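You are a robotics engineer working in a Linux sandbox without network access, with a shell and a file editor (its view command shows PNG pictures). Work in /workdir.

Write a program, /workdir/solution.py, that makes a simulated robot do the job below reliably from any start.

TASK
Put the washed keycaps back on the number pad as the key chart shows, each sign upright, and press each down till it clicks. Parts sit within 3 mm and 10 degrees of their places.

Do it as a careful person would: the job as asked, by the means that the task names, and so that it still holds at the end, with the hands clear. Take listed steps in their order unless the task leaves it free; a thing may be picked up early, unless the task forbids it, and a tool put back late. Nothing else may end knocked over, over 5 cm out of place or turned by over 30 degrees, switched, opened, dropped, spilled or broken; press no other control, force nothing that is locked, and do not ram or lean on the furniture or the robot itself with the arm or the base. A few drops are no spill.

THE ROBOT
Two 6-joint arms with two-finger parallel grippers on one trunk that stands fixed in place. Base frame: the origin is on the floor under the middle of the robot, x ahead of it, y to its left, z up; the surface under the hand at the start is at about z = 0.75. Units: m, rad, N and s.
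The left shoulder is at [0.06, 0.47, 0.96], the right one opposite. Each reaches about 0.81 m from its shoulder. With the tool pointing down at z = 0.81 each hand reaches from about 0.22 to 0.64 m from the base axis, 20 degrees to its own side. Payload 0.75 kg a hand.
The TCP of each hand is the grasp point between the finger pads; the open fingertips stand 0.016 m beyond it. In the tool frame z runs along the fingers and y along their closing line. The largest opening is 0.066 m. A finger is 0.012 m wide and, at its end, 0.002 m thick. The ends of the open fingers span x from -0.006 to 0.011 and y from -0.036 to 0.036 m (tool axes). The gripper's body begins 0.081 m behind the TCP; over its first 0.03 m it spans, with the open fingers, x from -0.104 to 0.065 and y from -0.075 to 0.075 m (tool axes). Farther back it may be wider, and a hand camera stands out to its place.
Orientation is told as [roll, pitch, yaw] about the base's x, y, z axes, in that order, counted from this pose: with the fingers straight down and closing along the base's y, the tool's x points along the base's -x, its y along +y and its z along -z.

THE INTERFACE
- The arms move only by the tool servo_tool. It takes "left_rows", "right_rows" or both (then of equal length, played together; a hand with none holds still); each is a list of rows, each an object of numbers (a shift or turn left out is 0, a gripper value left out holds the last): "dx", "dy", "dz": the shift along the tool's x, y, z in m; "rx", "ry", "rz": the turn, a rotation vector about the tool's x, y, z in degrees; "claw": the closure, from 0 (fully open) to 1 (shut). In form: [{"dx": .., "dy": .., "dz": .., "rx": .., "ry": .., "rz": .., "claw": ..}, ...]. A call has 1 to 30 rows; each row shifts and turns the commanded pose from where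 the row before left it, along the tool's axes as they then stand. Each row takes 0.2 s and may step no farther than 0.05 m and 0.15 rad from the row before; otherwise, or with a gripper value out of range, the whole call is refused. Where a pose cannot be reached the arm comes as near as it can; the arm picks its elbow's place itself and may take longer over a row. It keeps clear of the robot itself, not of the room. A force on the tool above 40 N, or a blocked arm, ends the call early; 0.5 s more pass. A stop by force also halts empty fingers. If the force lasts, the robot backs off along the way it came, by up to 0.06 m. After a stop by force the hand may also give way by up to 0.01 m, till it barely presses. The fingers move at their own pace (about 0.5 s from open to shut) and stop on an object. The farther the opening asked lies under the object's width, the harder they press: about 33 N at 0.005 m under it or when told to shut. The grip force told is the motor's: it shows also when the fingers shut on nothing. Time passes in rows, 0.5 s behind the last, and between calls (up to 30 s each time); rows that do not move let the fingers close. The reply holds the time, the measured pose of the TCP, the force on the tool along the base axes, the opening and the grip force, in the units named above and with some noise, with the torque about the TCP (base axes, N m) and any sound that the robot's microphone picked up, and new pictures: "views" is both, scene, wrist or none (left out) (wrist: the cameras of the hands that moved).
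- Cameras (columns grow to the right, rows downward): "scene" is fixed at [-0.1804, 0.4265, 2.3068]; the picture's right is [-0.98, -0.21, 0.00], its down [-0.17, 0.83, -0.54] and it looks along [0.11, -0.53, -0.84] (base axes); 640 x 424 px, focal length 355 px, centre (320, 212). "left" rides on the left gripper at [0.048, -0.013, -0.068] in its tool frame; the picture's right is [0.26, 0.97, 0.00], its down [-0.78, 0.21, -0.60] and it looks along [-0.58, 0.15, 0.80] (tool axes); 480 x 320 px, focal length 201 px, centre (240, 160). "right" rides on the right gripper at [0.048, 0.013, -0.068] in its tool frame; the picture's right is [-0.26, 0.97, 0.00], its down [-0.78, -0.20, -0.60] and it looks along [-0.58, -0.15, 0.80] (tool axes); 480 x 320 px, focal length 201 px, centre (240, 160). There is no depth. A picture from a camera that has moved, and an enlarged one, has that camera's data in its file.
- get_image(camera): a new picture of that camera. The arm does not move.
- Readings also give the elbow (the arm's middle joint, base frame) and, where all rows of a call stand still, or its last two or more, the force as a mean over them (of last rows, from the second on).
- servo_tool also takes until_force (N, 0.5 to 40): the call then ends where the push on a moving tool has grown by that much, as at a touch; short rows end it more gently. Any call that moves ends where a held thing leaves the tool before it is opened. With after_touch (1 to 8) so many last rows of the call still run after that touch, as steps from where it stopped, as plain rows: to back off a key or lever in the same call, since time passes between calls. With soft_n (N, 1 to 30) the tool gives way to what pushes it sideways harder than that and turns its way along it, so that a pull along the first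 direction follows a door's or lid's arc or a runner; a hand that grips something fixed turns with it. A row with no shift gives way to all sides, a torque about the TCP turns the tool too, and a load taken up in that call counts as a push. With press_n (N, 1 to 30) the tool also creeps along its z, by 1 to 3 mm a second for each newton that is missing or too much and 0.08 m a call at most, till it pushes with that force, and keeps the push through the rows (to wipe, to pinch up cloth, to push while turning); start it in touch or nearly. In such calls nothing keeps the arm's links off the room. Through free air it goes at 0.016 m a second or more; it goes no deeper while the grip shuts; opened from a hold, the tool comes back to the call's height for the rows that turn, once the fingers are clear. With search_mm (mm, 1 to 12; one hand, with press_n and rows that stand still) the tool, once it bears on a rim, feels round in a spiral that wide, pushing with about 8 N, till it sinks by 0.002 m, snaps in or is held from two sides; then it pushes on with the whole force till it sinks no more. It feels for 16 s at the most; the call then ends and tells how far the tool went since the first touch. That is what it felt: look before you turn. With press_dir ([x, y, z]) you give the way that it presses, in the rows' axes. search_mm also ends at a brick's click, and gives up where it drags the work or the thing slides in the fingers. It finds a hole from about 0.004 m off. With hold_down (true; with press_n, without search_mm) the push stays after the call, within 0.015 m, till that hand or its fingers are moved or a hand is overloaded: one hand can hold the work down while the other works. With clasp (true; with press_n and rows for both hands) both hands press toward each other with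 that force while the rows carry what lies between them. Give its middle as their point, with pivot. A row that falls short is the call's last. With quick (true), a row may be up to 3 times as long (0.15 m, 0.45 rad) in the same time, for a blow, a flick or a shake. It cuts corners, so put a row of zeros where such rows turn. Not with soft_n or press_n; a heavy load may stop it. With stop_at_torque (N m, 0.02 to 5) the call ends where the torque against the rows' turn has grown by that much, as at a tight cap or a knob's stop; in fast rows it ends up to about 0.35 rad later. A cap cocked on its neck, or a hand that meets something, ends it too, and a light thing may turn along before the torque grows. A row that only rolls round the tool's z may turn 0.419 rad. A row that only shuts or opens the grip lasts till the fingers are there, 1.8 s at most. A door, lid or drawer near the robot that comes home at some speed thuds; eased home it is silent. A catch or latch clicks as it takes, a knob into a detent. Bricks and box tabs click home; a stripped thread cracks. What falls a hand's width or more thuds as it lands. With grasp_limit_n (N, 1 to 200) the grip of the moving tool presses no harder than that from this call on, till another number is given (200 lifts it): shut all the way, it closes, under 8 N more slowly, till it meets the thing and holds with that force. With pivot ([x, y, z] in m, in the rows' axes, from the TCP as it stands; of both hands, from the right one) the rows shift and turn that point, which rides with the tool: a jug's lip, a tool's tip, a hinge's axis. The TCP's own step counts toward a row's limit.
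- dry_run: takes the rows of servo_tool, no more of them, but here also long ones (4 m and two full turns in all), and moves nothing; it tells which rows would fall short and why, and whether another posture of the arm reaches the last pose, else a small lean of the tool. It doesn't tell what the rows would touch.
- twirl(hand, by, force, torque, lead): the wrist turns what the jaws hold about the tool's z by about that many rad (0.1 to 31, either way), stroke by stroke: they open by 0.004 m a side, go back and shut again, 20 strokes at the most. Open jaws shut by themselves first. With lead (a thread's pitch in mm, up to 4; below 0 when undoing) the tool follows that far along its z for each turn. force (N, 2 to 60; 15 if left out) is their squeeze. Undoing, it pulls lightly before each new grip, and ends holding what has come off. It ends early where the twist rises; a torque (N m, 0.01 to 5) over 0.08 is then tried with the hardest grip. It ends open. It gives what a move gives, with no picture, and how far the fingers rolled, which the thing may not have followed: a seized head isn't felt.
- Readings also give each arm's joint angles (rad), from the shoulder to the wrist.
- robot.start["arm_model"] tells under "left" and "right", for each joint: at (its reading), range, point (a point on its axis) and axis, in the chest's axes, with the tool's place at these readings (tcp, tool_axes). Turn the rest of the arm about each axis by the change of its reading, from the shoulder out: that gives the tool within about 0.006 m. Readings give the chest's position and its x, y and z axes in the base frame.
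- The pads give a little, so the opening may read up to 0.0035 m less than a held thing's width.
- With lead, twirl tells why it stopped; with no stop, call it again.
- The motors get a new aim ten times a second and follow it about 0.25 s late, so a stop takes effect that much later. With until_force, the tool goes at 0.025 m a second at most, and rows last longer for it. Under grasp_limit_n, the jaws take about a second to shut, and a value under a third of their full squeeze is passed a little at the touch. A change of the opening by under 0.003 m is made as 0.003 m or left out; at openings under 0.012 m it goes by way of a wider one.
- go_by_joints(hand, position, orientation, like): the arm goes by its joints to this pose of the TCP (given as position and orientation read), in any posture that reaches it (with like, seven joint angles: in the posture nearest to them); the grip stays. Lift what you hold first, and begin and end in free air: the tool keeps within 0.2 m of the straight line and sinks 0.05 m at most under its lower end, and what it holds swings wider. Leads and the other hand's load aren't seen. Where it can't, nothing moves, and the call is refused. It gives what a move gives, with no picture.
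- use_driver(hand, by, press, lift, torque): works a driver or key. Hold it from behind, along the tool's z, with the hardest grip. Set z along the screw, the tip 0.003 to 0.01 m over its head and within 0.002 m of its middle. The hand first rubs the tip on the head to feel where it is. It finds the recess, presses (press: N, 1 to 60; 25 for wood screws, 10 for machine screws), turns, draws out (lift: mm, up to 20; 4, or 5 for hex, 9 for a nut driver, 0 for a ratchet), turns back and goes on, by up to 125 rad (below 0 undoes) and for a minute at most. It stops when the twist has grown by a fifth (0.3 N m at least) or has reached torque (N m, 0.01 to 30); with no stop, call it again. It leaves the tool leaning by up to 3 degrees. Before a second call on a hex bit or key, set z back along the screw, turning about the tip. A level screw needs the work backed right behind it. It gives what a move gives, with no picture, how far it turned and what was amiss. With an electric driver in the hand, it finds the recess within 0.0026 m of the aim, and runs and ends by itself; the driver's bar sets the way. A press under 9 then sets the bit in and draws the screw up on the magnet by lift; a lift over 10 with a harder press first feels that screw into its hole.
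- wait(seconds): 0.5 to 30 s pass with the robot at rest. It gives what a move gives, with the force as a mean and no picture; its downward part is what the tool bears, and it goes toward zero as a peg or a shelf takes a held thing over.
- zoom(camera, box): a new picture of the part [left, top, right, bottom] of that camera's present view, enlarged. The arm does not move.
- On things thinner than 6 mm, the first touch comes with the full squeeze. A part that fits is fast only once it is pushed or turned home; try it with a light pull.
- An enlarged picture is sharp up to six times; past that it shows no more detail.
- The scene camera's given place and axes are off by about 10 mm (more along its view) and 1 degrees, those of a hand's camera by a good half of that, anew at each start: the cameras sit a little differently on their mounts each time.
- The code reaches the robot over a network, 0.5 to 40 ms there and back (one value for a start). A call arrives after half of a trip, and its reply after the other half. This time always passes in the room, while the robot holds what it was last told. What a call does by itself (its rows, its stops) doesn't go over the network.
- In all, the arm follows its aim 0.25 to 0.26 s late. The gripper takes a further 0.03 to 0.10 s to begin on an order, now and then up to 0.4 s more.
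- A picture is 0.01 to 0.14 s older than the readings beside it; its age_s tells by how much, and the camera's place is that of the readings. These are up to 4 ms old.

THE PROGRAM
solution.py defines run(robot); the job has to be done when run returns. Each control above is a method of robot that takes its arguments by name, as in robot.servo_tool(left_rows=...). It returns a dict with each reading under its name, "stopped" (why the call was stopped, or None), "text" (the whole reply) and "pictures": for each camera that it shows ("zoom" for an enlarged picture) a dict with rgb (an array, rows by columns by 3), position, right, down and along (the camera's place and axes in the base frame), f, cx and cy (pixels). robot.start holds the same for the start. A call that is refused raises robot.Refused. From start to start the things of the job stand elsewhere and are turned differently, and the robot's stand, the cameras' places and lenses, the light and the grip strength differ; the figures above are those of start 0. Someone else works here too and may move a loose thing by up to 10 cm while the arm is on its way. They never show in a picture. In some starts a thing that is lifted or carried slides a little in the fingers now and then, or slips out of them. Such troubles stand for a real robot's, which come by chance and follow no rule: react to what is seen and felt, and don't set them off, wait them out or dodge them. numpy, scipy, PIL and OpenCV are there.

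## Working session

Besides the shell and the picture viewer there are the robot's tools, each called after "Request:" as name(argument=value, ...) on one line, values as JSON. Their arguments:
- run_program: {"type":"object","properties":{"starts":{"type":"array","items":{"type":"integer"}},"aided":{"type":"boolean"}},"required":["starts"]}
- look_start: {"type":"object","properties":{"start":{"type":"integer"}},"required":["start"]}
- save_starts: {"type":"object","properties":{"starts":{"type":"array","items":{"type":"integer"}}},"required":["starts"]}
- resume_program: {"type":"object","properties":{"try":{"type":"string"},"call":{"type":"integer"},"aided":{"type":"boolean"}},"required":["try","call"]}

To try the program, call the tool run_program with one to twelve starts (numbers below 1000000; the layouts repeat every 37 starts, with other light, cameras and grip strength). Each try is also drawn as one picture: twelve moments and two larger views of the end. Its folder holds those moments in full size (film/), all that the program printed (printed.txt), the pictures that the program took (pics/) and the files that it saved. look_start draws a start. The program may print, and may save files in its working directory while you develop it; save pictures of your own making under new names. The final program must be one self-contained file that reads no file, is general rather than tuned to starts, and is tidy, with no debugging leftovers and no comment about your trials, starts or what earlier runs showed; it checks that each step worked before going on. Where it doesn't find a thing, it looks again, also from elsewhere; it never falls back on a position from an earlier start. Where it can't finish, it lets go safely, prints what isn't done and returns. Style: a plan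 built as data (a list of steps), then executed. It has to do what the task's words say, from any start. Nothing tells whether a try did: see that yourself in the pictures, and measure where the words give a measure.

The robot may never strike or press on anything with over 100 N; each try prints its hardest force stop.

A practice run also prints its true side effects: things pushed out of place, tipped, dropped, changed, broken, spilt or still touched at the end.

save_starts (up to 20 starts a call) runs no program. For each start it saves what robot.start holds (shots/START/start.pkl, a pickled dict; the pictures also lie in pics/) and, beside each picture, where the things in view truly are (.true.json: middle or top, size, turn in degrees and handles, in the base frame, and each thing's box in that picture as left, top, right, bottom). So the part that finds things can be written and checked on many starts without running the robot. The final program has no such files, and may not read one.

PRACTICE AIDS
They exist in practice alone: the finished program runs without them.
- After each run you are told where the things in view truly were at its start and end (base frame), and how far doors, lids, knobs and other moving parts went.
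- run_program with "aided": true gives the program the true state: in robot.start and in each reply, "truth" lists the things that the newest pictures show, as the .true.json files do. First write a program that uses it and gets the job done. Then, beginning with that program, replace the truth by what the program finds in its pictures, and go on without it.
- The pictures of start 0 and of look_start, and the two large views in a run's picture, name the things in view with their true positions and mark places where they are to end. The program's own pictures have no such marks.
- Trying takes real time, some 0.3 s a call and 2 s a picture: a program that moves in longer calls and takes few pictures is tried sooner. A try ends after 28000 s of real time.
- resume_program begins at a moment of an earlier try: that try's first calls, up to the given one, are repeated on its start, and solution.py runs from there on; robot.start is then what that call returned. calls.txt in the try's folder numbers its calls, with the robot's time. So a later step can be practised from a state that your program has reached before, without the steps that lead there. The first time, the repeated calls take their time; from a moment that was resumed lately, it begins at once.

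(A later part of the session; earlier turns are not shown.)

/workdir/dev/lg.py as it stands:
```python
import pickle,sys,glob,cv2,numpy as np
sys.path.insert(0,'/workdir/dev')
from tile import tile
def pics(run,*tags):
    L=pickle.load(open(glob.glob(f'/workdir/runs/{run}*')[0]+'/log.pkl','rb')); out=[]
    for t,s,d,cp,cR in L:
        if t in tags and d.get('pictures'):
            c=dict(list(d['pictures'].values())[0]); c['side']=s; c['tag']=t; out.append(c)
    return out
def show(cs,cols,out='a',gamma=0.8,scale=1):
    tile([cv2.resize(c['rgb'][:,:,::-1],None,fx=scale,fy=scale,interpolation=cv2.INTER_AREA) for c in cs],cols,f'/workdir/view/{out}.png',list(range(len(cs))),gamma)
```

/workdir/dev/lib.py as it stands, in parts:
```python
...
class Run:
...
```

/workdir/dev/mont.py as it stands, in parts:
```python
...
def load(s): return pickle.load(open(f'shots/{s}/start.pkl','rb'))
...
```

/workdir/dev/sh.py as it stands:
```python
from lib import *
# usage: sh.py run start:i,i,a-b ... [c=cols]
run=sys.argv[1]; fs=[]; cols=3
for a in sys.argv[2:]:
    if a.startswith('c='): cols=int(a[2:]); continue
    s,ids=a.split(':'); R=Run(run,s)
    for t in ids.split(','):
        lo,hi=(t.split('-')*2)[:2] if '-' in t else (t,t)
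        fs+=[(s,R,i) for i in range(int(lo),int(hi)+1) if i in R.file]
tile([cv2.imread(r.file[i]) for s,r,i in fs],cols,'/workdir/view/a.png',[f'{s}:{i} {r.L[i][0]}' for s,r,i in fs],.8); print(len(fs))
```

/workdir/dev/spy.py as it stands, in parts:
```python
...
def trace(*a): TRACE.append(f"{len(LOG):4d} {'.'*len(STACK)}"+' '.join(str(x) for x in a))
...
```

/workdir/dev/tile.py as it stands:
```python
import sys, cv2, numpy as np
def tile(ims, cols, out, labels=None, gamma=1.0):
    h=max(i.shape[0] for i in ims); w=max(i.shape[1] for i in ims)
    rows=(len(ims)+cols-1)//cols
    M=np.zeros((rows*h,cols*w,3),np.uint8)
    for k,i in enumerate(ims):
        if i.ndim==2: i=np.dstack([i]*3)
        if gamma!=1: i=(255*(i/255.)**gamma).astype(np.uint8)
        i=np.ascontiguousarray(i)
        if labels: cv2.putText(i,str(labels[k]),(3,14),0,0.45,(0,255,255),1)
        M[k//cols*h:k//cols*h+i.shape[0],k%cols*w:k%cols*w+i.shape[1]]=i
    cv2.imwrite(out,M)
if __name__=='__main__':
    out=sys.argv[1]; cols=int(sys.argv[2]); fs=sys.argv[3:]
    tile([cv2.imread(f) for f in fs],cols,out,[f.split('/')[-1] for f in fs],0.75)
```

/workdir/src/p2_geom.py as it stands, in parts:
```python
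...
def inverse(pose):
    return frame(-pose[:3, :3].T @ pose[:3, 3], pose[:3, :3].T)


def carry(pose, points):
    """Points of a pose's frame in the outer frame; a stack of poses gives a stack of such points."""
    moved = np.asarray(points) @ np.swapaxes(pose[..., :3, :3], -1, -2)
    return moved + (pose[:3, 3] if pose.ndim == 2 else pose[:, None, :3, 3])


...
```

```bash
cd /workdir && cat src/p3_vision.py
```

```text
# ---------------------------------------------------------------- pictures

class Picture:
    """A picture with its camera's pose in the base frame."""

    def __init__(self, data, pose):
        self.rgb = np.asarray(data["rgb"], np.float32)
        self.grey = self.rgb.mean(axis=2)
        self.size = np.array(self.grey.shape[::-1])
        self.focal = data["f"]
        self.centre = np.array([data["cx"], data["cy"]]) - 0.5
        self.lens = np.array([[self.focal, 0, self.centre[0]], [0, self.focal, self.centre[1]], [0, 0, 1]])
        self.pose = pose

    def project(self, points):
        local = carry(inverse(self.pose), points)
        return local[..., :2] / np.maximum(local[..., 2:], 1e-3) * self.focal + self.centre

    def shows(self, points, margin=0):
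        pixels = self.project(points)
        return np.all((pixels >= margin) & (pixels <= self.size - 1 - margin), axis=-1)

    def rays(self, pixels):
        slopes = (np.asarray(pixels, float) - self.centre) / self.focal
        return np.concatenate([slopes, np.ones_like(slopes[..., :1])], axis=-1) @ self.pose[:3, :3].T

    def at_height(self, pixels, z):
        rays = self.rays(pixels)
        return self.pose[:3, 3] + rays * (z - self.pose[2, 3]) / np.minimum(rays[..., 2:], -1e-3)

    def pixel_size(self, point):
        return max(float((point - self.pose[:3, 3]) @ self.pose[:3, 2]), 1e-3) / self.focal

    def area_of(self, corners):
        return cv2.contourArea(cv2.convexHull(self.project(corners).astype(np.float32)))

    def flatten(self, pose, half, step, image=None):
        """The square of the pose's xy plane around its origin as seen from straight above; rows follow y."""
        count = round(half / step)
        local = inverse(self.pose) @ pose @ frame((-count * step, -count * step, 0))
        warp = self.lens @ (local[:3, [0, 1, 3]] * (step, step, 1))
        return cv2.warpPerspective(self.grey if image is None else image, warp, (2 * count + 1,) * 2,
                                   flags=cv2.INTER_LINEAR | cv2.WARP_INVERSE_MAP)

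    def white(self):
        return cv2.GaussianBlur(self.rgb.min(axis=2), (0, 0), 0.7)

    def colours(self):
        """How orange and how blue each pixel is, beyond the colour cast of the grey things."""
        red, green, blue = cv2.split(cv2.GaussianBlur(self.rgb, (0, 0), 0.6))
        warm, cold = (red - green) / (red + green + 20), (blue - red) / (blue + red + 20)
        plain = (np.abs(warm) < 0.12) & (cold < 0.1) & (green > 35) & (red < 245)
        if plain.sum() < 300:
            return warm, cold
        return warm - np.median(warm[plain]), cold - np.median(cold[plain])

    def blue(self):
        """Where the picture shows the board."""
        cold = self.colours[1]
        if np.sum(cold > 0.13) < 500:
            return cold > 0.13
        tone, level_of_grey = np.median(cold[cold > 0.13]), np.median(self.grey[cold > 0.13])
        return (cold > max(0.1, 0.55 * tone)) & (self.grey > 0.6 * level_of_grey)


def blobs(mask):
    """The pieces of a mask: their labels, and for each its label, box, area and middle."""
    count, labels, stats, middles = cv2.connectedComponentsWithStats(mask.astype(np.uint8))
    return labels, [(i, stats[i, :4], stats[i, 4], middles[i]) for i in range(1, count)]


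def evenly_lit(patch, step):
    """A flattened picture of print as a share of its paper's brightness, which takes shadows out."""
    size = round(5.5 * MM / step) | 1
    return patch / (cv2.morphologyEx(patch, cv2.MORPH_CLOSE, np.ones((size, size), np.uint8)) + 4)


def correlation(a, b):
    a, b = a - a.mean(), b - b.mean()
    return float((a * b).sum() / max(math.sqrt((a * a).sum() * (b * b).sum()), 1e-9))


def fingertip_shift(picture, opening):
    """How far the open fingertips lie off their drawn place, in a picture posed in the tool's frame; or None."""
    step, count = 0.25 * MM, 140
    corners = np.array([[4.8 * MM, hand * opening / 2, FINGERTIP] for hand in (-1, 1)])
    seen = []
    for corner, hand in zip(corners, (-1, 1)):
        patch = np.log(picture.flatten(frame(corner), count * step, step, picture.rgb[..., 2] + 1) + 15)
        along_y, along_x = np.gradient(cv2.GaussianBlur(patch, (0, 0), 1.6), step / MM)
        outline = np.array([(-2.8, 7.5), (0, 0), (-9.6, 0), (-15.7, 3.5)]) * (1, hand) * MM / step
        score = 1
        for a, b in zip(outline, outline[1:]):
            normal = hand * np.array([a[1] - b[1], b[0] - a[0]]) / length(b - a)
            rise = along_x * normal[0] + along_y * normal[1] - np.abs(along_x * normal[1] - along_y * normal[0])
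            line = np.zeros((129, 129), np.float32)
            cv2.line(line, *(tuple(int(round(64 + value)) for value in end) for end in (a, b)), 1)
            score = score * cv2.filter2D(np.maximum(rise, 0) ** 0.3, -1, line / line.sum())
        row, column = np.unravel_index(np.argmax(score[50:-50, 50:-50]), (2 * count - 99,) * 2)
        seen.append(corner + np.array([column + 50 - count, row + 50 - count, 0]) * step)
    pixels = picture.project(seen)
    fit = least_squares(lambda shift: (picture.project(corners + shift) - pixels).ravel(), np.zeros(3), x_scale=MM)
    return fit.x if np.abs(fit.fun).max() < 0.015 * picture.focal and length(fit.x) < 32 * MM else None


# ---------------------------------------------------------------- signs

FACE = 9.6 * MM
UNDERLINE = "-71.9,-85 71.9,-85 71.9,-73.8 -71.9,-73.8"


@functools.lru_cache(maxsize=None)
def fine_face(sign):
    outlines = [np.array([corner.split(",") for corner in outline.split()], float)
                for outline in SIGNS[sign].split("|") + [UNDERLINE]]
    face = np.ones((1001, 1001), np.uint8)
    cv2.fillPoly(face, [np.round(outline * 4 + 500).astype(np.int32) for outline in outlines], 0)
    return cv2.GaussianBlur(face.astype(np.float32), (0, 0), 2)[::4, ::4]


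@functools.lru_cache(maxsize=1024)
def face_of(sign, step, blur):
    """The top of a cap as `Picture.flatten` gives it; step and blur are in tenths of a millimetre."""
    count = round(FACE / (step * MM / 10))
    picks = 125 + step * np.arange(-count, count + 1)
    return evenly_lit(200 * cv2.GaussianBlur(fine_face(sign), (0, 0), blur)[np.ix_(picks, picks)] + 20, step * MM / 10)


def camera_blur(picture, pose):
    return int(np.clip(round(0.7 * picture.pixel_size(pose[:3, 3]) / (MM / 10)), 1, 12))


def fit_sign(picture, sign, guess, tilt_slack=2 * DEG, blurs=(4, 2, 1)):
    """Refine a cap's pose till its sign lies on the picture; gives the pose and the likeness (up to 1)."""
    step = 0.2 * MM
    face = face_of(sign, 2, camera_blur(picture, guess))
    ticks = (np.arange(len(face)) - len(face) // 2) * step
    x, y = (grid[::2, ::2].ravel() for grid in np.meshgrid(ticks, ticks))
    firmness = np.diag(1 / np.array([0.03, 0.03, 0.03, tilt_slack, tilt_slack, 1]) ** 2)
    pose = guess
    for blur in blurs:
        wanted = cv2.GaussianBlur(face, (0, 0), blur)[::2, ::2].ravel()
        weights = np.ones_like(wanted)
        for _ in range(6):
            patch = cv2.GaussianBlur(evenly_lit(picture.flatten(pose, FACE, step), step), (0, 0), blur)
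            along_y, along_x = (slope[::2, ::2].ravel() for slope in np.gradient(patch, step))
            seen = patch[::2, ::2].ravel()
            for _ in range(2):
                contrast, ink = np.polyfit(wanted, seen, 1, w=np.sqrt(weights))
                if contrast < 0.1:
                    return guess, 0.0
                errors = (seen - ink) / contrast - wanted
                weights = 1 / (1 + (errors / 0.2) ** 2) ** 2
            eye = inverse(pose) @ picture.pose[:, 3]
            along_z = (along_x * (x - eye[0]) + along_y * (y - eye[1])) / eye[2]
            slopes = np.column_stack([along_x, along_y, along_z, along_z * y, -along_z * x,
                                      along_y * x - along_x * y]) / contrast
            drift = step_of(inverse(guess) @ pose)
            weighted = slopes.T * weights * 4
            change = -np.linalg.solve(weighted @ slopes + firmness, weighted @ errors + firmness @ drift)
            pose = pose @ nudge(change)
            if length(change[:3]) < 0.02 * MM and length(change[3:]) < 0.1 * DEG:
                break
    return pose, correlation(evenly_lit(picture.flatten(pose, FACE, step), step), face)


def fit_outline(picture, sign, guess, tilt_slack=2 * DEG):
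    """Refine a cap's pose till its outline lies on the picture, with its sign kept where the guess shows it.

    Gives the pose and the share of the outline that was found.
    """
    corners = box_corners(half_size(sign) - ROUNDING, ROUNDING - CAP_HEIGHT, -ROUNDING)
    across = np.linalg.svd([guess[:3, 3] - picture.pose[:3, 3]])[2][1:]
    firmness = np.diag(1 / np.array([0.01, 0.01, 0.01, tilt_slack, tilt_slack, 5 * DEG]) ** 2)
    firmness[:3, :3] += guess[:3, :3].T @ across.T @ across @ guess[:3, :3] / (0.15 * MM) ** 2
    pixel = picture.pixel_size(guess[:3, 3])
    pose, weights = guess, np.zeros(1)
    for reach in (1.5 * MM + pixel, 0.6 * MM + pixel, 0.4 * MM + pixel):
        eye = (inverse(pose) @ picture.pose[:, 3])[:3]
        order = cv2.convexHull(picture.project(carry(pose, corners)).astype(np.float32), returnPoints=False)
        hull, points, normals = corners[order.ravel()], [], []
        for a, b in zip(hull, np.roll(hull, -1, axis=0)):
            normal = np.cross(b - a, a - eye)
            normal *= np.sign(normal @ (a - corners.mean(axis=0))) / length(normal)
            points += list(np.linspace(a, b, round(length(b - a) / (1.5 * MM))) + ROUNDING * normal)
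            normals += [normal] * (len(points) - len(normals))
        points, normals, ticks = np.array(points), np.array(normals), np.linspace(-reach, reach, 31)
        lines = carry(pose, points[:, None] + ticks[:, None] * normals[:, None])
        profiles = cv2.remap(picture.white, picture.project(lines).astype(np.float32), None, cv2.INTER_LINEAR)
        drops = np.maximum(profiles[:, :-1] - profiles[:, 1:], 0) ** 3
        offsets = drops @ (ticks[:-1] + ticks[1:]) / 2 / (drops.sum(axis=1) + 1e-9)
        clear = picture.shows(lines).all(axis=1) & (profiles[:, :8].max(axis=1) > 1.3 * profiles[:, -8:].min(axis=1))
        slopes = np.column_stack([normals, np.cross(points, normals)])
        drift, change = step_of(inverse(guess) @ pose), np.zeros(6)
        for spread in (1.0, 0.5, 0.25, 0.2):
            weights = clear / (1 + ((offsets - slopes @ change) / (spread * MM + pixel / 2)) ** 2) ** 2
            weighted = slopes.T * weights / (0.2 * MM + pixel) ** 2
            change = np.linalg.solve(weighted @ slopes + firmness, weighted @ offsets - firmness @ drift)
        pose = pose @ nudge(change)
    return pose, float(np.mean(weights > 0.3))


def match_sign(picture, sign, guess, reach):
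    """Slide a sign over the picture within the guess's plane; gives the best pose and its likeness."""
    step = 0.4 * MM
    face = face_of(sign, 4, max(camera_blur(picture, guess), 2))
    scores = cv2.matchTemplate(evenly_lit(picture.flatten(guess, FACE + reach, step), step), face, cv2.TM_CCOEFF_NORMED)
    row, column = np.unravel_index(np.argmax(scores[1:-1, 1:-1]), np.array(scores.shape) - 2)
    shift = []
    for index, (a, b, c) in ((column, scores[row + 1, column:column + 3]), (row, scores[row:row + 3, column + 1])):
        between = np.clip((a - c) / min(2 * (a - 2 * b + c), -1e-6), -1, 1)
        shift.append((index + 1 + between - len(scores) // 2) * step)
    return guess @ frame((*shift, 0)), float(scores[row + 1, column + 1])


def fit_cap(picture, sign, guess, reach, tilt_slack=2 * DEG):
    """The pose of a cap with a known sign near the guess, or None."""
    pose, likeness = fit_sign(picture, sign, match_sign(picture, sign, guess, reach)[0], tilt_slack)
    if likeness < 0.78:
        return None
    closer, share = fit_outline(picture, sign, pose, tilt_slack)
    return closer if share > 0.4 else pose


def read_sign(picture, plane, reach, least=0.88, tilt_slack=2 * DEG):
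    """Read the sign on a cap whose top lies in the plane, near its origin; gives the sign and the cap's pose, or None."""
    step = 0.8 * MM
    soft = cv2.GaussianBlur(picture.grey, (0, 0), max(0.6 * MM / picture.pixel_size(plane[:3, 3]), 0.3))
    trials = []
    for yaw in np.arange(0, 360, 8) * DEG:
        turned = plane @ level(0, 0, 0, yaw)
        patch = evenly_lit(picture.flatten(turned, FACE + reach, step, soft), step)
        for sign in SIGNS:
            scores = cv2.matchTemplate(patch, face_of(sign, 8, 7), cv2.TM_CCOEFF_NORMED)
            _, score, _, place = cv2.minMaxLoc(scores)
            trials.append((score, sign, turned, (np.array(place) - len(scores) // 2) * step))
    starts = {}
    for score, sign, turned, shift in sorted(trials, key=lambda trial: -trial[0]):
        if len(starts) < 5 and score > 0.45:
            starts.setdefault(sign, turned @ frame((*shift, 0)))
    fits = sorted(((*fit_sign(picture, sign, start, tilt_slack), sign) for sign, start in starts.items()),
                  key=lambda fit: -fit[1])
    if not fits or fits[0][1] < least:
        return None
    pose, score, sign = fits[0]
    rivals = [other for place, other, _ in fits[1:] if length(place[:3, 3] - pose[:3, 3]) < 10 * MM]
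    return None if rivals and 1 - rivals[0] < 1.4 * (1 - score) else (sign, pose)


def read_cap(picture, point, reach):
    """Read a cap near a point in a close view, also one that has tipped over an edge."""
    for lean in [np.zeros(3)] + [about_z(way * DEG)[0] * 24 * DEG for way in range(0, 360, 60)]:
        reading = read_sign(picture, frame(point, turn(lean)), reach, tilt_slack=6 * DEG)
        if reading:
            return reading[0], settled(fit_outline(picture, *reading, 6 * DEG)[0])
    return None


def settled(cap):
    return cap if is_tipped(cap) else flat(cap)


# ---------------------------------------------------------------- the pad

def stem_marks(picture):
    """The middles of the orange patches that are as large as a whole stem."""
    marks = []
    for _, box, area, middle in blobs((picture.colours[0] > 0.12) & (picture.grey > 12))[1]:
        if area >= 5 and min(box[:2]) > 0 and np.all(box[:2] + box[2:] < picture.size):
            stem = picture.at_height(middle, PAD_Z) + box_corners((2.8 * MM,) * 2, -3.2 * MM, 3.6 * MM)
            if 0.6 < area / max(picture.area_of(stem), 1e-6) < 1.7:
                marks.append(middle)
    return np.array(marks).reshape(-1, 2)


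def solve_pose(picture, points, pixels, guess, tilt_slack, shift_slack):
    """The pose near the guess that puts the points on the pixels."""
    slack = np.array([shift_slack] * 3 + [tilt_slack] * 2 + [shift_slack / (3 * PITCH)])

    def errors(step):
        return np.concatenate([(picture.project(carry(guess @ nudge(step), points)) - pixels).ravel(),
                               0.3 * step / slack])

    step = least_squares(errors, np.zeros(6), x_scale=[MM] * 3 + [DEG] * 3, loss="soft_l1", f_scale=0.5).x
    return guess @ nudge(step)


def seat_of(pad, cell):
    return pad @ frame(STEMS[cell] + UP * SEATED_TOP)


def fit_pad(picture, guess, seated, tilt_slack=2 * DEG, shift_slack=20 * MM):
    """Refine the pad's pose from its bare stems and the signs of its seated caps (cell: sign).

    Gives the pose and the cells that bear it out.
    """
    marks = stem_marks(picture)
    bare = [cell for cell in range(len(CELLS)) if cell not in seated]
    pad = guess
    for reach in (13 * MM, 4 * MM, 2 * MM):
        found = {}
        for cell, sign in seated.items():
            if picture.shows(carry(seat_of(pad, cell), box_corners((FACE, FACE), 0, 0))).all():
                pose, score = match_sign(picture, sign, seat_of(pad, cell), reach)
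                if score > 0.8:
                    found[cell] = picture.project(pose[:3, 3])
        for cell in bare if len(marks) else ():
            stem = carry(pad, STEMS[cell])
            gaps = np.linalg.norm(picture.at_height(marks, stem[2]) - stem, axis=1)
            if gaps.min() < reach:
                found[cell] = marks[gaps.argmin()]
        if not found:
            return guess, set()
        cells, pixels = list(found), np.array(list(found.values()))
        points = STEMS[cells] + np.outer([cell in seated for cell in cells], UP * SEATED_TOP)
        pad = solve_pose(picture, points, pixels, guess, tilt_slack, shift_slack)
        gaps = np.linalg.norm(picture.project(carry(pad, points)) - pixels, axis=1)
    return pad, {cell for cell, gap in zip(cells, gaps) if gap < 1.5}


def find_bare_pad(picture):
    """The pad's pose from the pattern of its stems alone, or None."""
    spots = picture.at_height(stem_marks(picture), PAD_Z)[:, :2] @ (1, 1j)
    stems = STEMS[:, :2] @ (1, 1j)
    pairs = [(a, b) for a, b in itertools.permutations(stems, 2) if abs(abs(a - b) - 2 * PITCH) < MM]
    best, most = None, 0
    for p, q in itertools.combinations(spots, 2):
        for a, b in pairs if abs(abs(p - q) - 2 * PITCH) < 10 * MM else ():
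            spin = (q - p) / (b - a)
            gaps = np.abs((p + (stems - a) * spin)[:, None] - spots).min(axis=1)
            score = np.clip(1 - (gaps / (11 * MM)) ** 2, 0, 1).sum()
            if score > most:
                origin = p - a * spin
                best, most = level(origin.real, origin.imag, PAD_Z, np.angle(spin)), score
    if best is None:
        return None
    pad, cells = fit_pad(picture, best, {}, 5 * DEG)
    return pad if len(cells) >= 14 else None


# ---------------------------------------------------------------- the board and the chart

def board_points(picture):
    """Points of the blue board."""
    blue = cv2.erode(picture.blue.astype(np.uint8), np.ones((5, 5), np.uint8))
    rows, columns = np.nonzero(blue[::3, ::3])
    points = picture.at_height(np.column_stack([columns, rows]) * 3, BOARD_Z)
    return points[np.linalg.norm(points - picture.pose[:3, 3], axis=1) < 0.42]


def lone_patches(grey, usable):
    """How much each place of a plan view stands out as a patch of a cap's size on an otherwise plain ground."""
    weights = cv2.erode(usable.astype(np.float32), np.ones((7, 7), np.uint8))
    share, mean, square = (cv2.GaussianBlur(weights * grey ** power, (0, 0), 6) + 1e-6 for power in range(3))
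    unrest = np.sqrt(np.maximum(square * share / mean ** 2 - 1, 0)) * (share > 0.4)
    ring = cv2.circle(np.zeros((71, 71), np.uint8), (35, 35), 35, 1)
    return unrest - cv2.dilate(unrest, ring)


def cap_marks(picture, middle, board):
    """Places around a point where a cap may lie: white patches on the board, and strokes or lone patches beside it."""
    blue = picture.blue
    ground = np.median(picture.grey[blue]) if blue.sum() > 500 else np.median(picture.grey)
    plan = picture.flatten(frame(middle), 0.25, MM, np.where(blue, 0, cv2.GaussianBlur(picture.grey, (0, 0), 0.6)))
    paper = cv2.morphologyEx(plan, cv2.MORPH_CLOSE, cv2.getStructuringElement(cv2.MORPH_ELLIPSE, (9, 9)))
    white = cv2.morphologyEx((paper > 1.2 * ground).astype(np.float32), cv2.MORPH_OPEN, np.ones((5, 5), np.uint8))
    inside = cv2.fillConvexPoly(np.zeros_like(plan), np.round((board - middle[:2]) / MM + 250).astype(np.int32), 1)
    beside = cv2.dilate(inside, np.ones((201, 201), np.uint8)) - cv2.erode(inside, np.ones((15, 15), np.uint8))
    ink = white * beside * np.maximum((paper - plan) / (paper + 10) - 0.08, 0)
    places = []
    for cue, least in ((white * cv2.erode(inside, np.ones((9, 9), np.uint8)), 0.2), (ink, 0.018),
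                       (beside * lone_patches(plan, paper > 0.8 * ground), 0.02)):
        cue = cv2.GaussianBlur(cue, (0, 0), 7)
        rows, columns = np.nonzero((cue > least) & (cue == cv2.dilate(cue, np.ones((33, 33), np.uint8))))
        places += [middle + np.array([column - 250, row - 250, 0]) * MM for row, column in zip(rows, columns)]
    return places


def chart_cells(picture):
    """The outlines of the largest group of bright cells that lie side by side in a dark frame."""
    grey = cv2.GaussianBlur(picture.grey, (0, 0), 0.7)
    bright = grey > 0.62 * cv2.blur(cv2.dilate(grey, np.ones((21, 21), np.uint8)), (21, 21))
    cells = [outline for outline in cv2.findContours(bright.astype(np.uint8), cv2.RETR_LIST, cv2.CHAIN_APPROX_SIMPLE)[0]
             if max(150, 0.7 * np.prod(cv2.minAreaRect(outline)[1])) < -cv2.contourArea(outline, True) < 12000]
    rims = np.zeros(grey.shape, np.uint8)
    for cell in cells:
        cv2.drawContours(rims, [cell], 0, 1, round(0.3 * math.sqrt(cv2.contourArea(cell))))
    labels = blobs(rims)[0]
    groups = [labels[cell[0, 0, 1], cell[0, 0, 0]] for cell in cells]
    return [cell for cell, group in zip(cells, groups) if group == max(groups, key=groups.count)]


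def read_chart(picture):
    """The sign of each cell and the pose of the chart's face, or None."""
    cells = chart_cells(picture)
    if len(cells) < len(CELLS):
        return None
    middles = np.array([[sums["m10"] / sums["m00"], sums["m01"] / sums["m00"]] for sums in map(cv2.moments, cells)])
    hull = cv2.convexHull(np.vstack(cells))
    corners = cv2.approxPolyDP(hull, 0.04 * cv2.arcLength(hull, True), True).reshape(-1, 2).astype(np.float32)
    grid = np.float32([[-0.45, -0.45], [3.45, -0.45], [3.45, 4.45], [-0.45, 4.45]])
    for first in range(4 if len(corners) == 4 else 0):
        warp = cv2.getPerspectiveTransform(np.roll(corners, first, axis=0), grid)
        gaps = np.linalg.norm(np.array(CELLS)[:, None] - cv2.perspectiveTransform(middles[None], warp), axis=2)
        if gaps.min(axis=1).max() < 0.25:
            break
    else:
        return None
    _, spin, shift = cv2.solvePnP(STEMS, middles[gaps.argmin(axis=1)], picture.lens, None)

    def place(point, scale):
        return picture.pose @ frame((turn(spin.ravel()) @ point + shift.ravel()) * scale, turn(spin.ravel()))

    signs = list(SIGNS)
    scores = np.array([[match_sign(picture, sign, place(stem, 1 / CHART_SIGN_SCALE), 2 * MM)[1] for sign in signs]
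                       for stem in STEMS])
    chosen = scores.argmax(axis=1)
    if len(set(chosen)) < len(CELLS) or scores.max(axis=1).min() < 0.8:
        return None
    return [signs[index] for index in chosen], place(np.zeros(3), CHART_PITCH / PITCH)
```

```bash
cd /workdir; cat > /tmp/a.py <<'EOF'
import sys; sys.path.insert(0,'/workdir/dev')
from lib import *
for s in (26,32):
    R=Run('018',s); L=R.L
    t=[l.split() for l in open(R.dir+'/trace.txt')]
    sv=[(int(x[0]),x[1]) for x in t if x[1].strip('.') in('survey','scan')]
    out=[];n=0
    for (i,k),(j,_) in zip(sv,sv[1:]+[(len(L),0)]):
        if 'survey' in k: out.append('\n|%d'%i)
        else: out.append(str(sum(1 for e in L[i:j] if e[1]=='zoom' and e[0].endswith('scan'))))
    print(s,' '.join(out)[:1500])
    print(collections.Counter(e[1] for e in L))
EOF
python3 /tmp/a.py; grep -n "scan" runs/018_start26/trace.txt | sed -n 30,75p | awk '{printf "%s %s %s %s| ", $2,$4,$5,$6}'
```

```text
26 
|21 9 3 3 0 4 3 0 22 5 1 
|681 4 7 2 0 46 3 4 2 4 1 2 1 1 0 1 0 1 1 1 0 4 1 0 1 3 1 2 1 0 3 3 38 7 3 9 1 5 3 3 2 4 3 4 48 0 3 6 8 2 1 1 7 2 2 0 0 0 0 1 1 0 2 1 0 1 1 0 1 1 1 3 1 0 2 2 1 0 0 2 0 6 3 6 3 7 3 1 1 0 0 0 0 1 1 0 0 0 4 0 0 0 
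|1225 2 4 0 0 3 1 2 1 2 0 1 3 1 1 0 1 6 4 1 7 1 12 0 3 2 2 2 1 5 11 4 17 3 11 0 10 0 2 1 0 0 6 1 3 1 1 1 0 1 1 0 3 0 2 2 0 1 23 1 1 0 137 2 4 0 0 4 2 0 0 0 4 0 34 1 0 3 72 0 0 0 0 1 0 7 2 5 0 6 7 6 
|1906 2 1 0 0 4 1 2 1 0 1 0 1 2 5 0 165 3 4 2 6 2 18 1 0 4 3 0 3 6 7 7 4 7 7 5 75 4 2 0 1 0 1 1 2 0 2 0 3 16 116 4 14 1 1 2 2 4 0 5 
|2567 5 8 2 0 14 3 2 2 5 2 3 1 1 0 1 0 3 1 0 1 3 4 1 2 2 1 3 1 2 1 5 2 1 3 2 1 4 3 6 2 2 2 7 38 0 5 0 0 0 0 1 1 0 1 2 1 6 1 1 1 2 2 1 1 0 2 1 2 1 1 0 1 0 2 1 1 0 5 3 1 0 0 4 2 0 8 0 0 0 0 2 3 0 0 2 0 0 3 0 0 4 1 7 3 7 4 1 2 2 0 3 3 0 0 0 
|3087 3 4 0 0 3 1 0 1 1 1 2 4 1 4 1 1 0 1 6 3 4 1 1 6 1 35 0 6 1 7 3 1 4 3 4 3 3 94 1 1 2 7 0 4 0 0 0 0 1 2 1 0 1 0 0 3 0 17 0 29 1 130 0 2 4 5 1 1 1 82 2 3 0 0 0 2 1 0 1 0 0 0 1 0 6 4 6 0 8 13 0 1 1 81 19 
|3962 3 2 0 0 4 1 4 6 3 0 0 0 5
Counter({'zoom': 2439, 'servo_tool': 1030, 'get_image': 586, 'go_by_joints': 2})
32 
|21 9 2 6 1 0 5 2 6 3 2 6 1 1 6 2 2 2 
|610 6 4 3 1 5 4 9 8 4 0 2 3 1 0 3 3 0 1 2 3 1 0 2 2 1 3 0 0 1 0 1 1 2 2 1 3 6 9 2 3 10 6 0 3 1 0 2 2 2 9 1 3 5 5 1 3 1 3 5 5 3 1 3 3 0 1 2 2 2 3 4 6 6 3 3 4 2 2 1 6 2 2 5 4 0 3 2 5 1 1 6 6 6 5 4 3 2 2 5 1 2 0 3 3 0 2 3 6 1 3 4 5 0 1 0 1 3 1 0 2 1 2 1 5 2 2 1 0 7 
|1290 6 3 4 1 3 5 7 12 0 0 3 1 3 0 1 2 7 2 0 1 0 1 1 0 6 7 3 5 0 0 3 3 0 2 1 2 3 7 0 0 1 2 0 3 6 9 3 5 0 2 1 1 1 2 4 3 5 5 7 5 5 3 6 6 4 2 2 4 3 2 0 1 3 3 0 4 1 3 0 6 2 3 5 9 1 2 1 0 4 2 6 1 3 0 0 4 5 7 1 5 2 3 7 3 1 3 3 5 2 1 0 0 0 5 1 5 
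|1884 8 3 3 2 5 4 8 9 1 3 3 0 3 3 3 3 0 1 2 2 1 0 1 0 2 2 2 1 2 3 2 2 0 0 2 1 10 10 5 6 2 5 1 1 2 9 3 6 5 3 1 2 1 1 4 4 4 6 3 1 4 3 2 7 3 1 2 2 2 3 5 7 2 4 2 1 5 5 6 7 3 4 2 2 5 4 7 1 2 0 0 3 2 0 0 3 1 3 0 5 4 6 0 2 3 1 0 3 2 5 1 2 1 0 1 1 0 0 5 
|2481 5 4 5 2 3 4 9 10 0 0 3 1 3 0 2 2 5 1 0 1 0 1 0 0 0 0 6 7 3 5 1 2 0 4 0 3 4 5 1 4 7 8 0 0 3 4 4 4 6 4 2 5 5 3 8 5 5 6 4 5 2 3 3 2 0 1 3 3 0 4 0 5 1 2 1 2 3 2 2 2 0 6 3 5 6 9 5 2 2 0 6 1 4 0 4 6 0 0 1 5 5 4 2 3 0 2 2 4 3 2 6 
|3064 4 4 5 1 8 8 3 1 0 0 3 4 0 0 6 2 0 0 5 5 2 3 0 5 0 1 0 5 2 3 4 3 2 6 2 2 3 6 3 6 3 5 10 7 6 5 0 0 5 
|3332 8 3 2 2 6 5 9 9 1 1 4 0 4 3 1 0 3 3 0 0 3 2 0 0 1 0 0 0 2 2 2 0 2 3 2 3 2 1 0 0 2 2 9 9 6 5 4 0 0 3 2 2 2 1 3 6 2 10 1 0 1 14 7 5 4 4 3 4 2 4 1 3 5 4 3 5 3 1 4 3 1 5 1 0 3 3 2 2 5 5 2 3 6 6 2 2 0 5 0 2 5 4 3 4 4 2 4 4 5 4 5 2 3 0 3 3 0 0 1 0 0 1 3 1 0 2 2 0 2 5 2 2 1 0 0 
|4003 6 2 5 1 7 10 0 0 3 0 3 0 1 2 5 1 0 0 0 1 1 0 0 0 3 3 4 4 0 2 1 2 1 5 3 5 6 8 0 0 4 5 2 
Counter({'zoom': 2335, 'servo_tool': 1343, 'get_image': 886, 'go_by_joints': 1})
802 [612. 20. 772.]| 804 [319. 374. 772.]| 810 [319. 94. 772.]| 813 [ 319. -386.| 816 [ 319. -106.| 819 [294. -22. 772.]| 824 [294. -22. 772.]| 827 [293. -98. 772.]| 831 [293. -98. 772.]| 834 [ 614. -200.| 836 [ 614. -200.| 841 [615. -20. 772.]| 846 [615. -20. 772.]| 886 [454. 436. 772.]| 896 [454. 436. 772.]| 901 [513. 436. 772.]| 912 [513. 436. 772.]| 915 [558. 436. 772.]| 922 [558. 436. 772.]| 927 [324. 446. 772.]| 932 [324. 446. 772.]| 936 [382. 446. 772.]| 942 [382. 446. 772.]| 947 [519. 374. 772.]| 953 [519. 94. 772.]| .scan 519. -386. 772.]| .scan 519. -106. 772.]| .scan 125. 772.] 1.000| .scan 125. 772.] 0.000| .scan 41. 772.] 1.000| .scan 41. 772.] 0.000| .scan 222. 772.] 1.000| .scan 222. 772.] 0.000| .scan 369. 772.] 1.000| .scan 369. 772.] 0.000|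 .scan 585. -445. 772.]| .scan 585. -445. 772.]| .scan 677. -267. 772.]| .scan 677. -267. 772.]| .scan 447. 772.] 1.000| .scan 447. 772.] 0.000| .scan 695. -106. 772.]| .scan 695. -106. 772.]| .scan -15. 772.] 1.000| .scan -15. 772.] 0.000| .scan 202. -113. 772.]| 
```

```bash
cd /workdir && cat > /tmp/a.py <<'EOF'
import sys; sys.path.insert(0,'/workdir/dev')
from lib import *
ims=[];nm=[]
for s,pt,lo,hi in ((26,(.387,-.096,.764),520,1300),(32,(.407,.225,.767),100,1300),(32,(.35,.26,.764),150,1300),(27,(.415,-.29,.764),460,942)):
    R=Run('018',s); c=[]
    for i in range(lo,hi):
        if i in R.file and R.L[i][1]=='zoom' and R.L[i][4]:
            d=list(R.L[i][2]['pictures'].values())[0]; P=R.L[i][4][0]; l=carry(inverse(P),np.array(pt))
            if l[2]>0:
                px=l[:2]/l[2]*d['f']+(d['cx'],d['cy'])
                if 80<px[0]<400 and 70<px[1]<250: c.append((l[2]/d['f'],i))
    c.sort(); ids=[]
    for _,i in c:
        if all(abs(i-j)>3 for j in ids): ids.append(i)
    for i in ids[:3]: ims.append(cv2.imread(R.file[i])); nm.append(f'{s}:{i} {R.L[i][0]}')
tile(ims,3,'/workdir/view/a.png',nm,.8); print(nm)
EOF
python3 /tmp/a.py
```

```text
['26:1008 survey/scan', '26:1024 survey/scan', '26:1265 survey/scan', '32:176 seat/pick', '32:1238 shift/pick', '32:161 seat/thread/see_held', '32:1032 survey/scan', '32:1154 survey/scan', '32:1245 scan', '27:792 seat/pick', '27:876 seat/pick', '27:836 seat/pick']
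```

View /workdir/view/a.png

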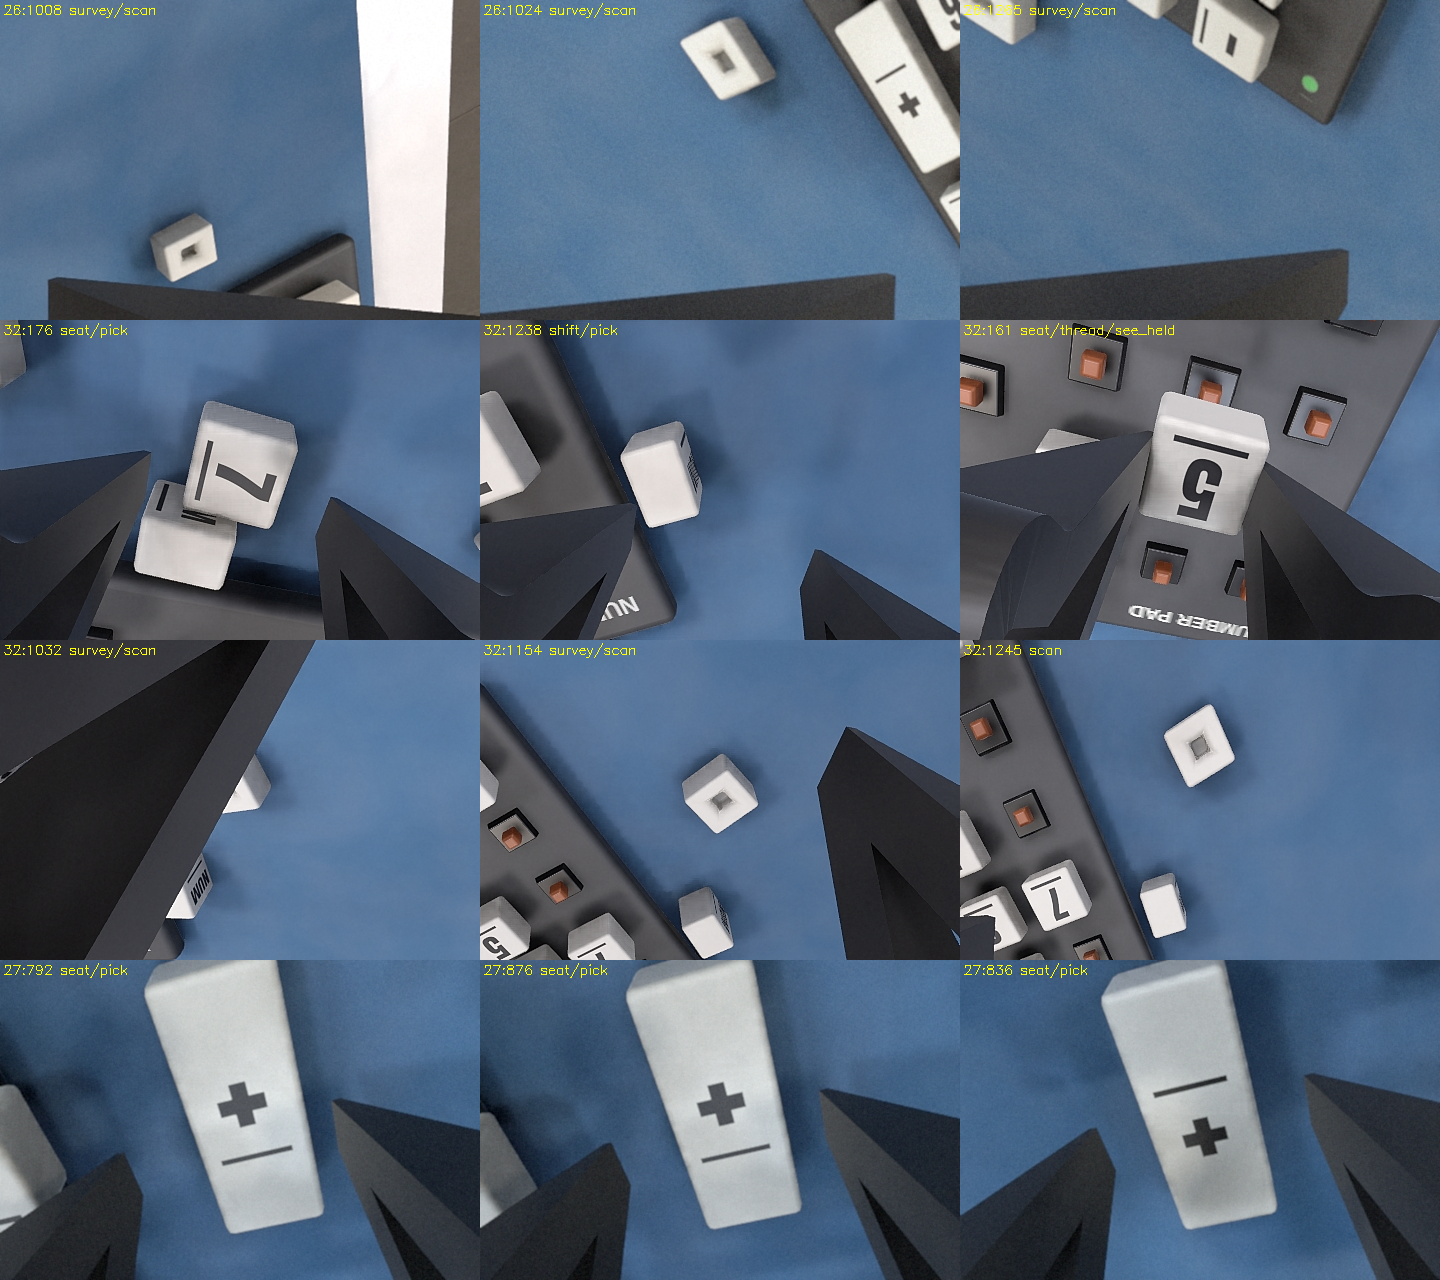

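```bash
cd /workdir && awk '$1>=755 && $1<=900' runs/018_start27/trace.txt | grep -v "scan\|caps" | cut -c1-170 | head -50; python3 dev/sh.py 018 27:768-770,813-815
```

```text
 755 ..held [-0.2 -1.2  1.9 -0.5  0.1  0.5] 0.0212
 757 ..held [-0.   0.  -0.   0.1 -0.1 -0. ] 0.0212
 758 ..pad [0.1 0.2 0.6 0.3 0.5 0.1] [-3.2 -1.2 16.7 -0.6 -0.2  0.1]
 760 ..pad [-0.2 -0.2 -0.3  0.1  0.1  0. ] [-3.5 -0.3 12.1 -0.1  0.4 -0. ]
 762 ..pad [ 0.4  0.3 -0.1  0.1  0.1  0. ] [-3.4 -0.1 11.5 -0.   0.4 -0.3]
 764 ..pad [ 0.1 -0.1  0.1  0.   0.   0. ] [-3.4  0.  11.  -0.   0.5 -0.2]
 766 ..pad [-0.1  0.   0.1 -0.2 -0.3 -0.1] [-3.9  2.6  5.2  0.9  1.2 -0.1]
 766 .-> False load 12.4
 766 .thread r 13
 769 ..pad [-0.1 -0.  -0.5 -0.3 -0.3 -0.1] [ 0.7 -2.7 37.3 -0.2  0.4 -0.2]
 770 ..held [ -0.3   2.6   2.  -21.   -1.    0.5] 0.0212
 770 ..SETBACK cap + sits askew in the hand
 771 .put r <419,-286,772,y-90,t0>
 777 find_pad
 789 seat +
 789 .pick r + <0,0,8,y0,t0>
 795 ..desc [-1.6 -2.4  1.2  0.4 -0.6  0.2] 0.393
 797 .thread r 13
 799 ..pad [ 3.5 -8.3  1.3  0.3  0.4 -0.2] [-7.9  8.2 38.  -0.4  0.1 -0.1]
 800 ..held [0.2 1.4 3.2 1.3 0.2 0.4] 0.0212
 802 ..held [-0.  -0.1 -0.1 -0.  -0.2  0.1] 0.0212
 803 ..pad [ 0.3 -0.2  0.2  0.4  0.2  0. ] [-1.7 -0.5 19.6 -0.4 -0.5  0.1]
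 805 ..pad [-0.6  0.1 -0.8 -0.   0.2 -0.1] [-1.9  1.1 14.7  0.1 -0.1  0.2]
 807 ..pad [-0.3 -0.  -0.2  0.1  0.3 -0.1] [-1.9  1.7 14.6  0.1 -0.2  0.2]
 809 ..pad [-0.2 -0.2 -0.1  0.   0.2 -0. ] [-1.8  2.3 13.2  0.3  0.2  0.2]
 811 ..pad [ 0.1 -0.2 -0.1  0.  -0.  -0. ] [-2.7  5.2  8.4  1.1  0.6  0.2]
 811 .-> False load 16.3
 811 .thread r 13
 814 ..pad [ 1.   0.6  1.6 -0.4 -0.9  0.2] [-0.3 -1.6 36.   0.1  0.8 -0. ]
 815 ..held [ -0.3   2.5   0.  -20.3  -1.3   0.5] 0.0212
 815 ..SETBACK cap + sits askew in the hand
 816 .put r <408,-296,772,y-120,t0>
 822 find_pad
 833 seat +
 833 .pick r + <0,0,8,y0,t0>
 839 ..desc [ 1.   1.9 -0.1 -0.5  0.4  0. ] 0.392
 841 .thread r 13
 843 ..pad [ 4.4 -0.2  0.4  0.3  0.2 -0. ] [-5.3  0.7 41.2 -0.3 -0.  -0.3]
 844 ..held [-0.3  1.5  1.9  0.4 -0.2  0.6] 0.0212
 846 ..held [ 0.1  0.1 -0.1  0.8  0.2  0.1] 0.0212
 847 ..pad [-0.5  0.4 -0.5  0.6  0.9  0.3] [-1.   0.1 21.5  0.4 -0.5 -0. ]
 849 ..pad [ 0.5 -0.2  0.6  0.1 -0.1 -0.2] [-1.4  0.2 13.9  0.   0.2  0.1]
 851 ..pad [ 0.3  0.1 -0.1 -0.2 -0.3 -0. ] [-1.8  4.3  8.9  1.   1.  -0.3]
 851 .-> False load 16.9
 851 .thread r 13
 854 ..pad [-0.6 -0.2 -0.  -0.6 -0.4 -0.1] [ 0.6 -2.4 38.5  0.1  0.3  0.2]
 855 ..held [ -0.2   1.7   1.  -15.4  -0.4   0.1] 0.0212
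 855 ..SETBACK cap + sits askew in the hand
 856 .put r <419,-286,772,y-90,t0>
 862 find_pad
4
```

View /workdir/view/a.png

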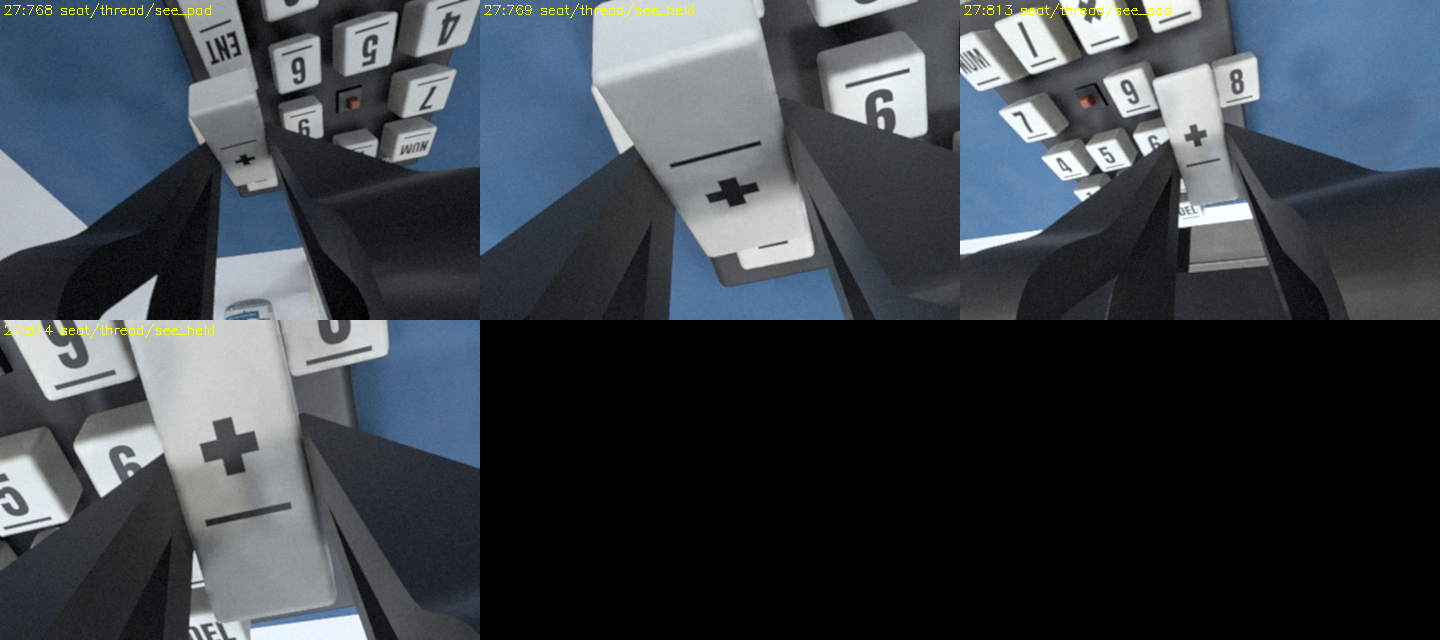

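```bash
cd /workdir
python3 - <<'EOF'
import pickle
d=pickle.load(open('/workdir/shots/0/start.pkl','rb'))
print([k for k in d]); print([ (j['range']) for j in d['arm_model']['left']['joints']] if 'joints' in d['arm_model']['left'] else d['arm_model']['left'].keys())
L=pickle.load(open('/workdir/runs/017_start2/log.pkl','rb'))
for i in (0,1,50,51): print(L[i][1],{k:v for k,v in L[i][2].items() if k in('clock','stopped','heard')}, len(L[i][2]))
EOF
cat dev/ed.py; cat dev/plantest.py
```

```text
['stopped', 'text', 'clock', 'left_position', 'left_orientation', 'left_ft_force', 'left_torque', 'left_gripper_width', 'left_gripper_force', 'left_joint angles', 'left_elbow', 'right_position', 'right_orientation', 'right_ft_force', 'right_torque', 'right_gripper_width', 'right_gripper_force', 'right_joint angles', 'right_elbow', 'chest position', 'chest axes', 'pictures', 'arm_model']
dict_keys(['at', 'range', 'point', 'axis', 'slides', 'tcp', 'tool_axes'])
servo_tool {'stopped': None, 'clock': 2.3} 22
servo_tool {'stopped': None, 'clock': 5.0} 22
zoom {'stopped': None} 3
servo_tool {'stopped': None, 'clock': 59.9} 22
def sub(f,a,b,n=1):
    f='/workdir/src/'+{'0':'p0_head','2':'p2_geom','3':'p3_vision','4':'p4_arm','5':'p5_desk','6':'p6_job'}[f]+'.py' if len(f)==1 else f
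    s=open(f).read(); assert s.count(a)>=1 and (n==0 or s.count(a)==1),(f,s.count(a),a); open(f,'w').write(s.replace(a,b))
def between(f,a,b,new):
    f='/workdir/src/'+{'0':'p0_head','2':'p2_geom','3':'p3_vision','4':'p4_arm','5':'p5_desk','6':'p6_job'}[f]+'.py' if len(f)==1 else f
    s=open(f).read(); i=s.index(a); j=s.index(b,i) if b else len(s); open(f,'w').write(s[:i]+new+s[j:])
from lib import *
CH=['NUM','/','x','7','8','9','4','5','6','1','2','3','-','+','ENT','0','DEL']
def desk_of(s):
    T=truth(s); d=Desk(); p=[t for t in T if t['name']=='number pad'][0]
    d.pad=level(*p['centre'][:2],PAD_Z,p['yaw']*DEG)@frame(-PAD_MIDDLE); d.home=d.pad
    nx=min((.395,.445,.495,.545),key=lambda v:abs(v-p['centre'][0])); ny=min((-.11,-.06,-.01,.04,.09),key=lambda v:abs(v-p['centre'][1]))
    d.board=(level(nx-.04,ny,BOARD_Z,0),np.array([.167,.397])); d.chart=CH
    d.chart_face=frame((nx+.262,ny-.04,.867),about_z(6*DEG)@np.array([[0,.537,-.843],[-1,0,0],[0,.843,.537]]))
    sq=[c for c in CH if c not in LONG_CAPS]; lg=['+','ENT','0']
    for t in sorted(T,key=lambda t:(t['centre'][1]>p['centre'][1],t['centre'][1])):
        if t['name']=='keycap' and sq: d.caps[sq.pop()]=level(*t['centre'][:2],.772,t['yaw']*DEG)
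        if t['name']=='long keycap':
            n='ENT' if t['centre'][1]<p['centre'][1] else '+' if '+' in lg else '0'; lg.remove(n); d.caps[n]=level(*t['centre'][:2],.772,t['yaw']*DEG)
    for n in lg+sq:
        for x,y in [(.059,.231),(.056,.323),(-.036,.326),(-.123,.238),(-.034,.239),(-.12,-.325),(-.034,-.324),(.06,-.32),(-.12,-.235)]:
            c=level(nx+x,ny+y,.772,-71*DEG)
            if room_at(carry(c,outline_of(half_size(n))),d.others(n)).min()>.018: d.caps[n]=c; break
    return d
def tilt(g): return round(math.acos(-g[2,2])/DEG)
if __name__=='__main__':
  for s in (map(int,sys.argv[1:]) if sys.argv[1:] else range(37)):
    d=desk_of(s); t0=time.time(); W={side:d.workplace(side) for side in SHOULDER}; side=min(W,key=lambda k:W[k][0]); goal=W[side][1]
    h=d.handle(goal)[1:]; out=f"{s} n{len(d.caps)} {side[0]} {W['left'][0]:.0f}/{W['right'][0]:.0f} d={np.round((goal-d.pad)[:2,3]*100).astype(int)} r={upright_stretch(side,carry(goal,STEMS+UP*SEATED_TOP)).max():.3f} h{h[0][0]}{h[1]}/{tilt(h[2]) if h[1] is not None else None}"
    mt=ms=0;n1=n2=0
    def shift(n,goal):
        global mt,ms,out
        w=d.way_to_put(n,d.caps[n],d.ways_to_grip(n),side,goal)
        if w is None: out+=f' FAIL{n}'; return
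        mt=max(mt,tilt(w[1])); ms=max(ms,stretch(w[0],d.caps[n]@w[1]),stretch(w[0],w[2]@w[1])); d.caps[n]=w[2]
    for n in d.in_the_way(goal): shift(n,goal); n1+=1
    d.pad=goal
    for n in sorted(d.caps,key=lambda n:upright_stretch(side,d.caps[n][:3,3])):
        for i in range(3):
            if d.seating_grip(side,n) is not None: break
            shift(n,goal); n2+=1
        else: out+=f' STUCK{n}'
        del d.caps[n]; d.seated[CH.index(n)]=n
    h=d.handle(d.home)[1:]
    print(out,'clear',n1,'fetch',n2,'tilt',mt,f'{ms:.3f} back {h[0][0]}{h[1]}/{tilt(h[2]) if h[1] is not None else None} {time.time()-t0:.0f}s')
```

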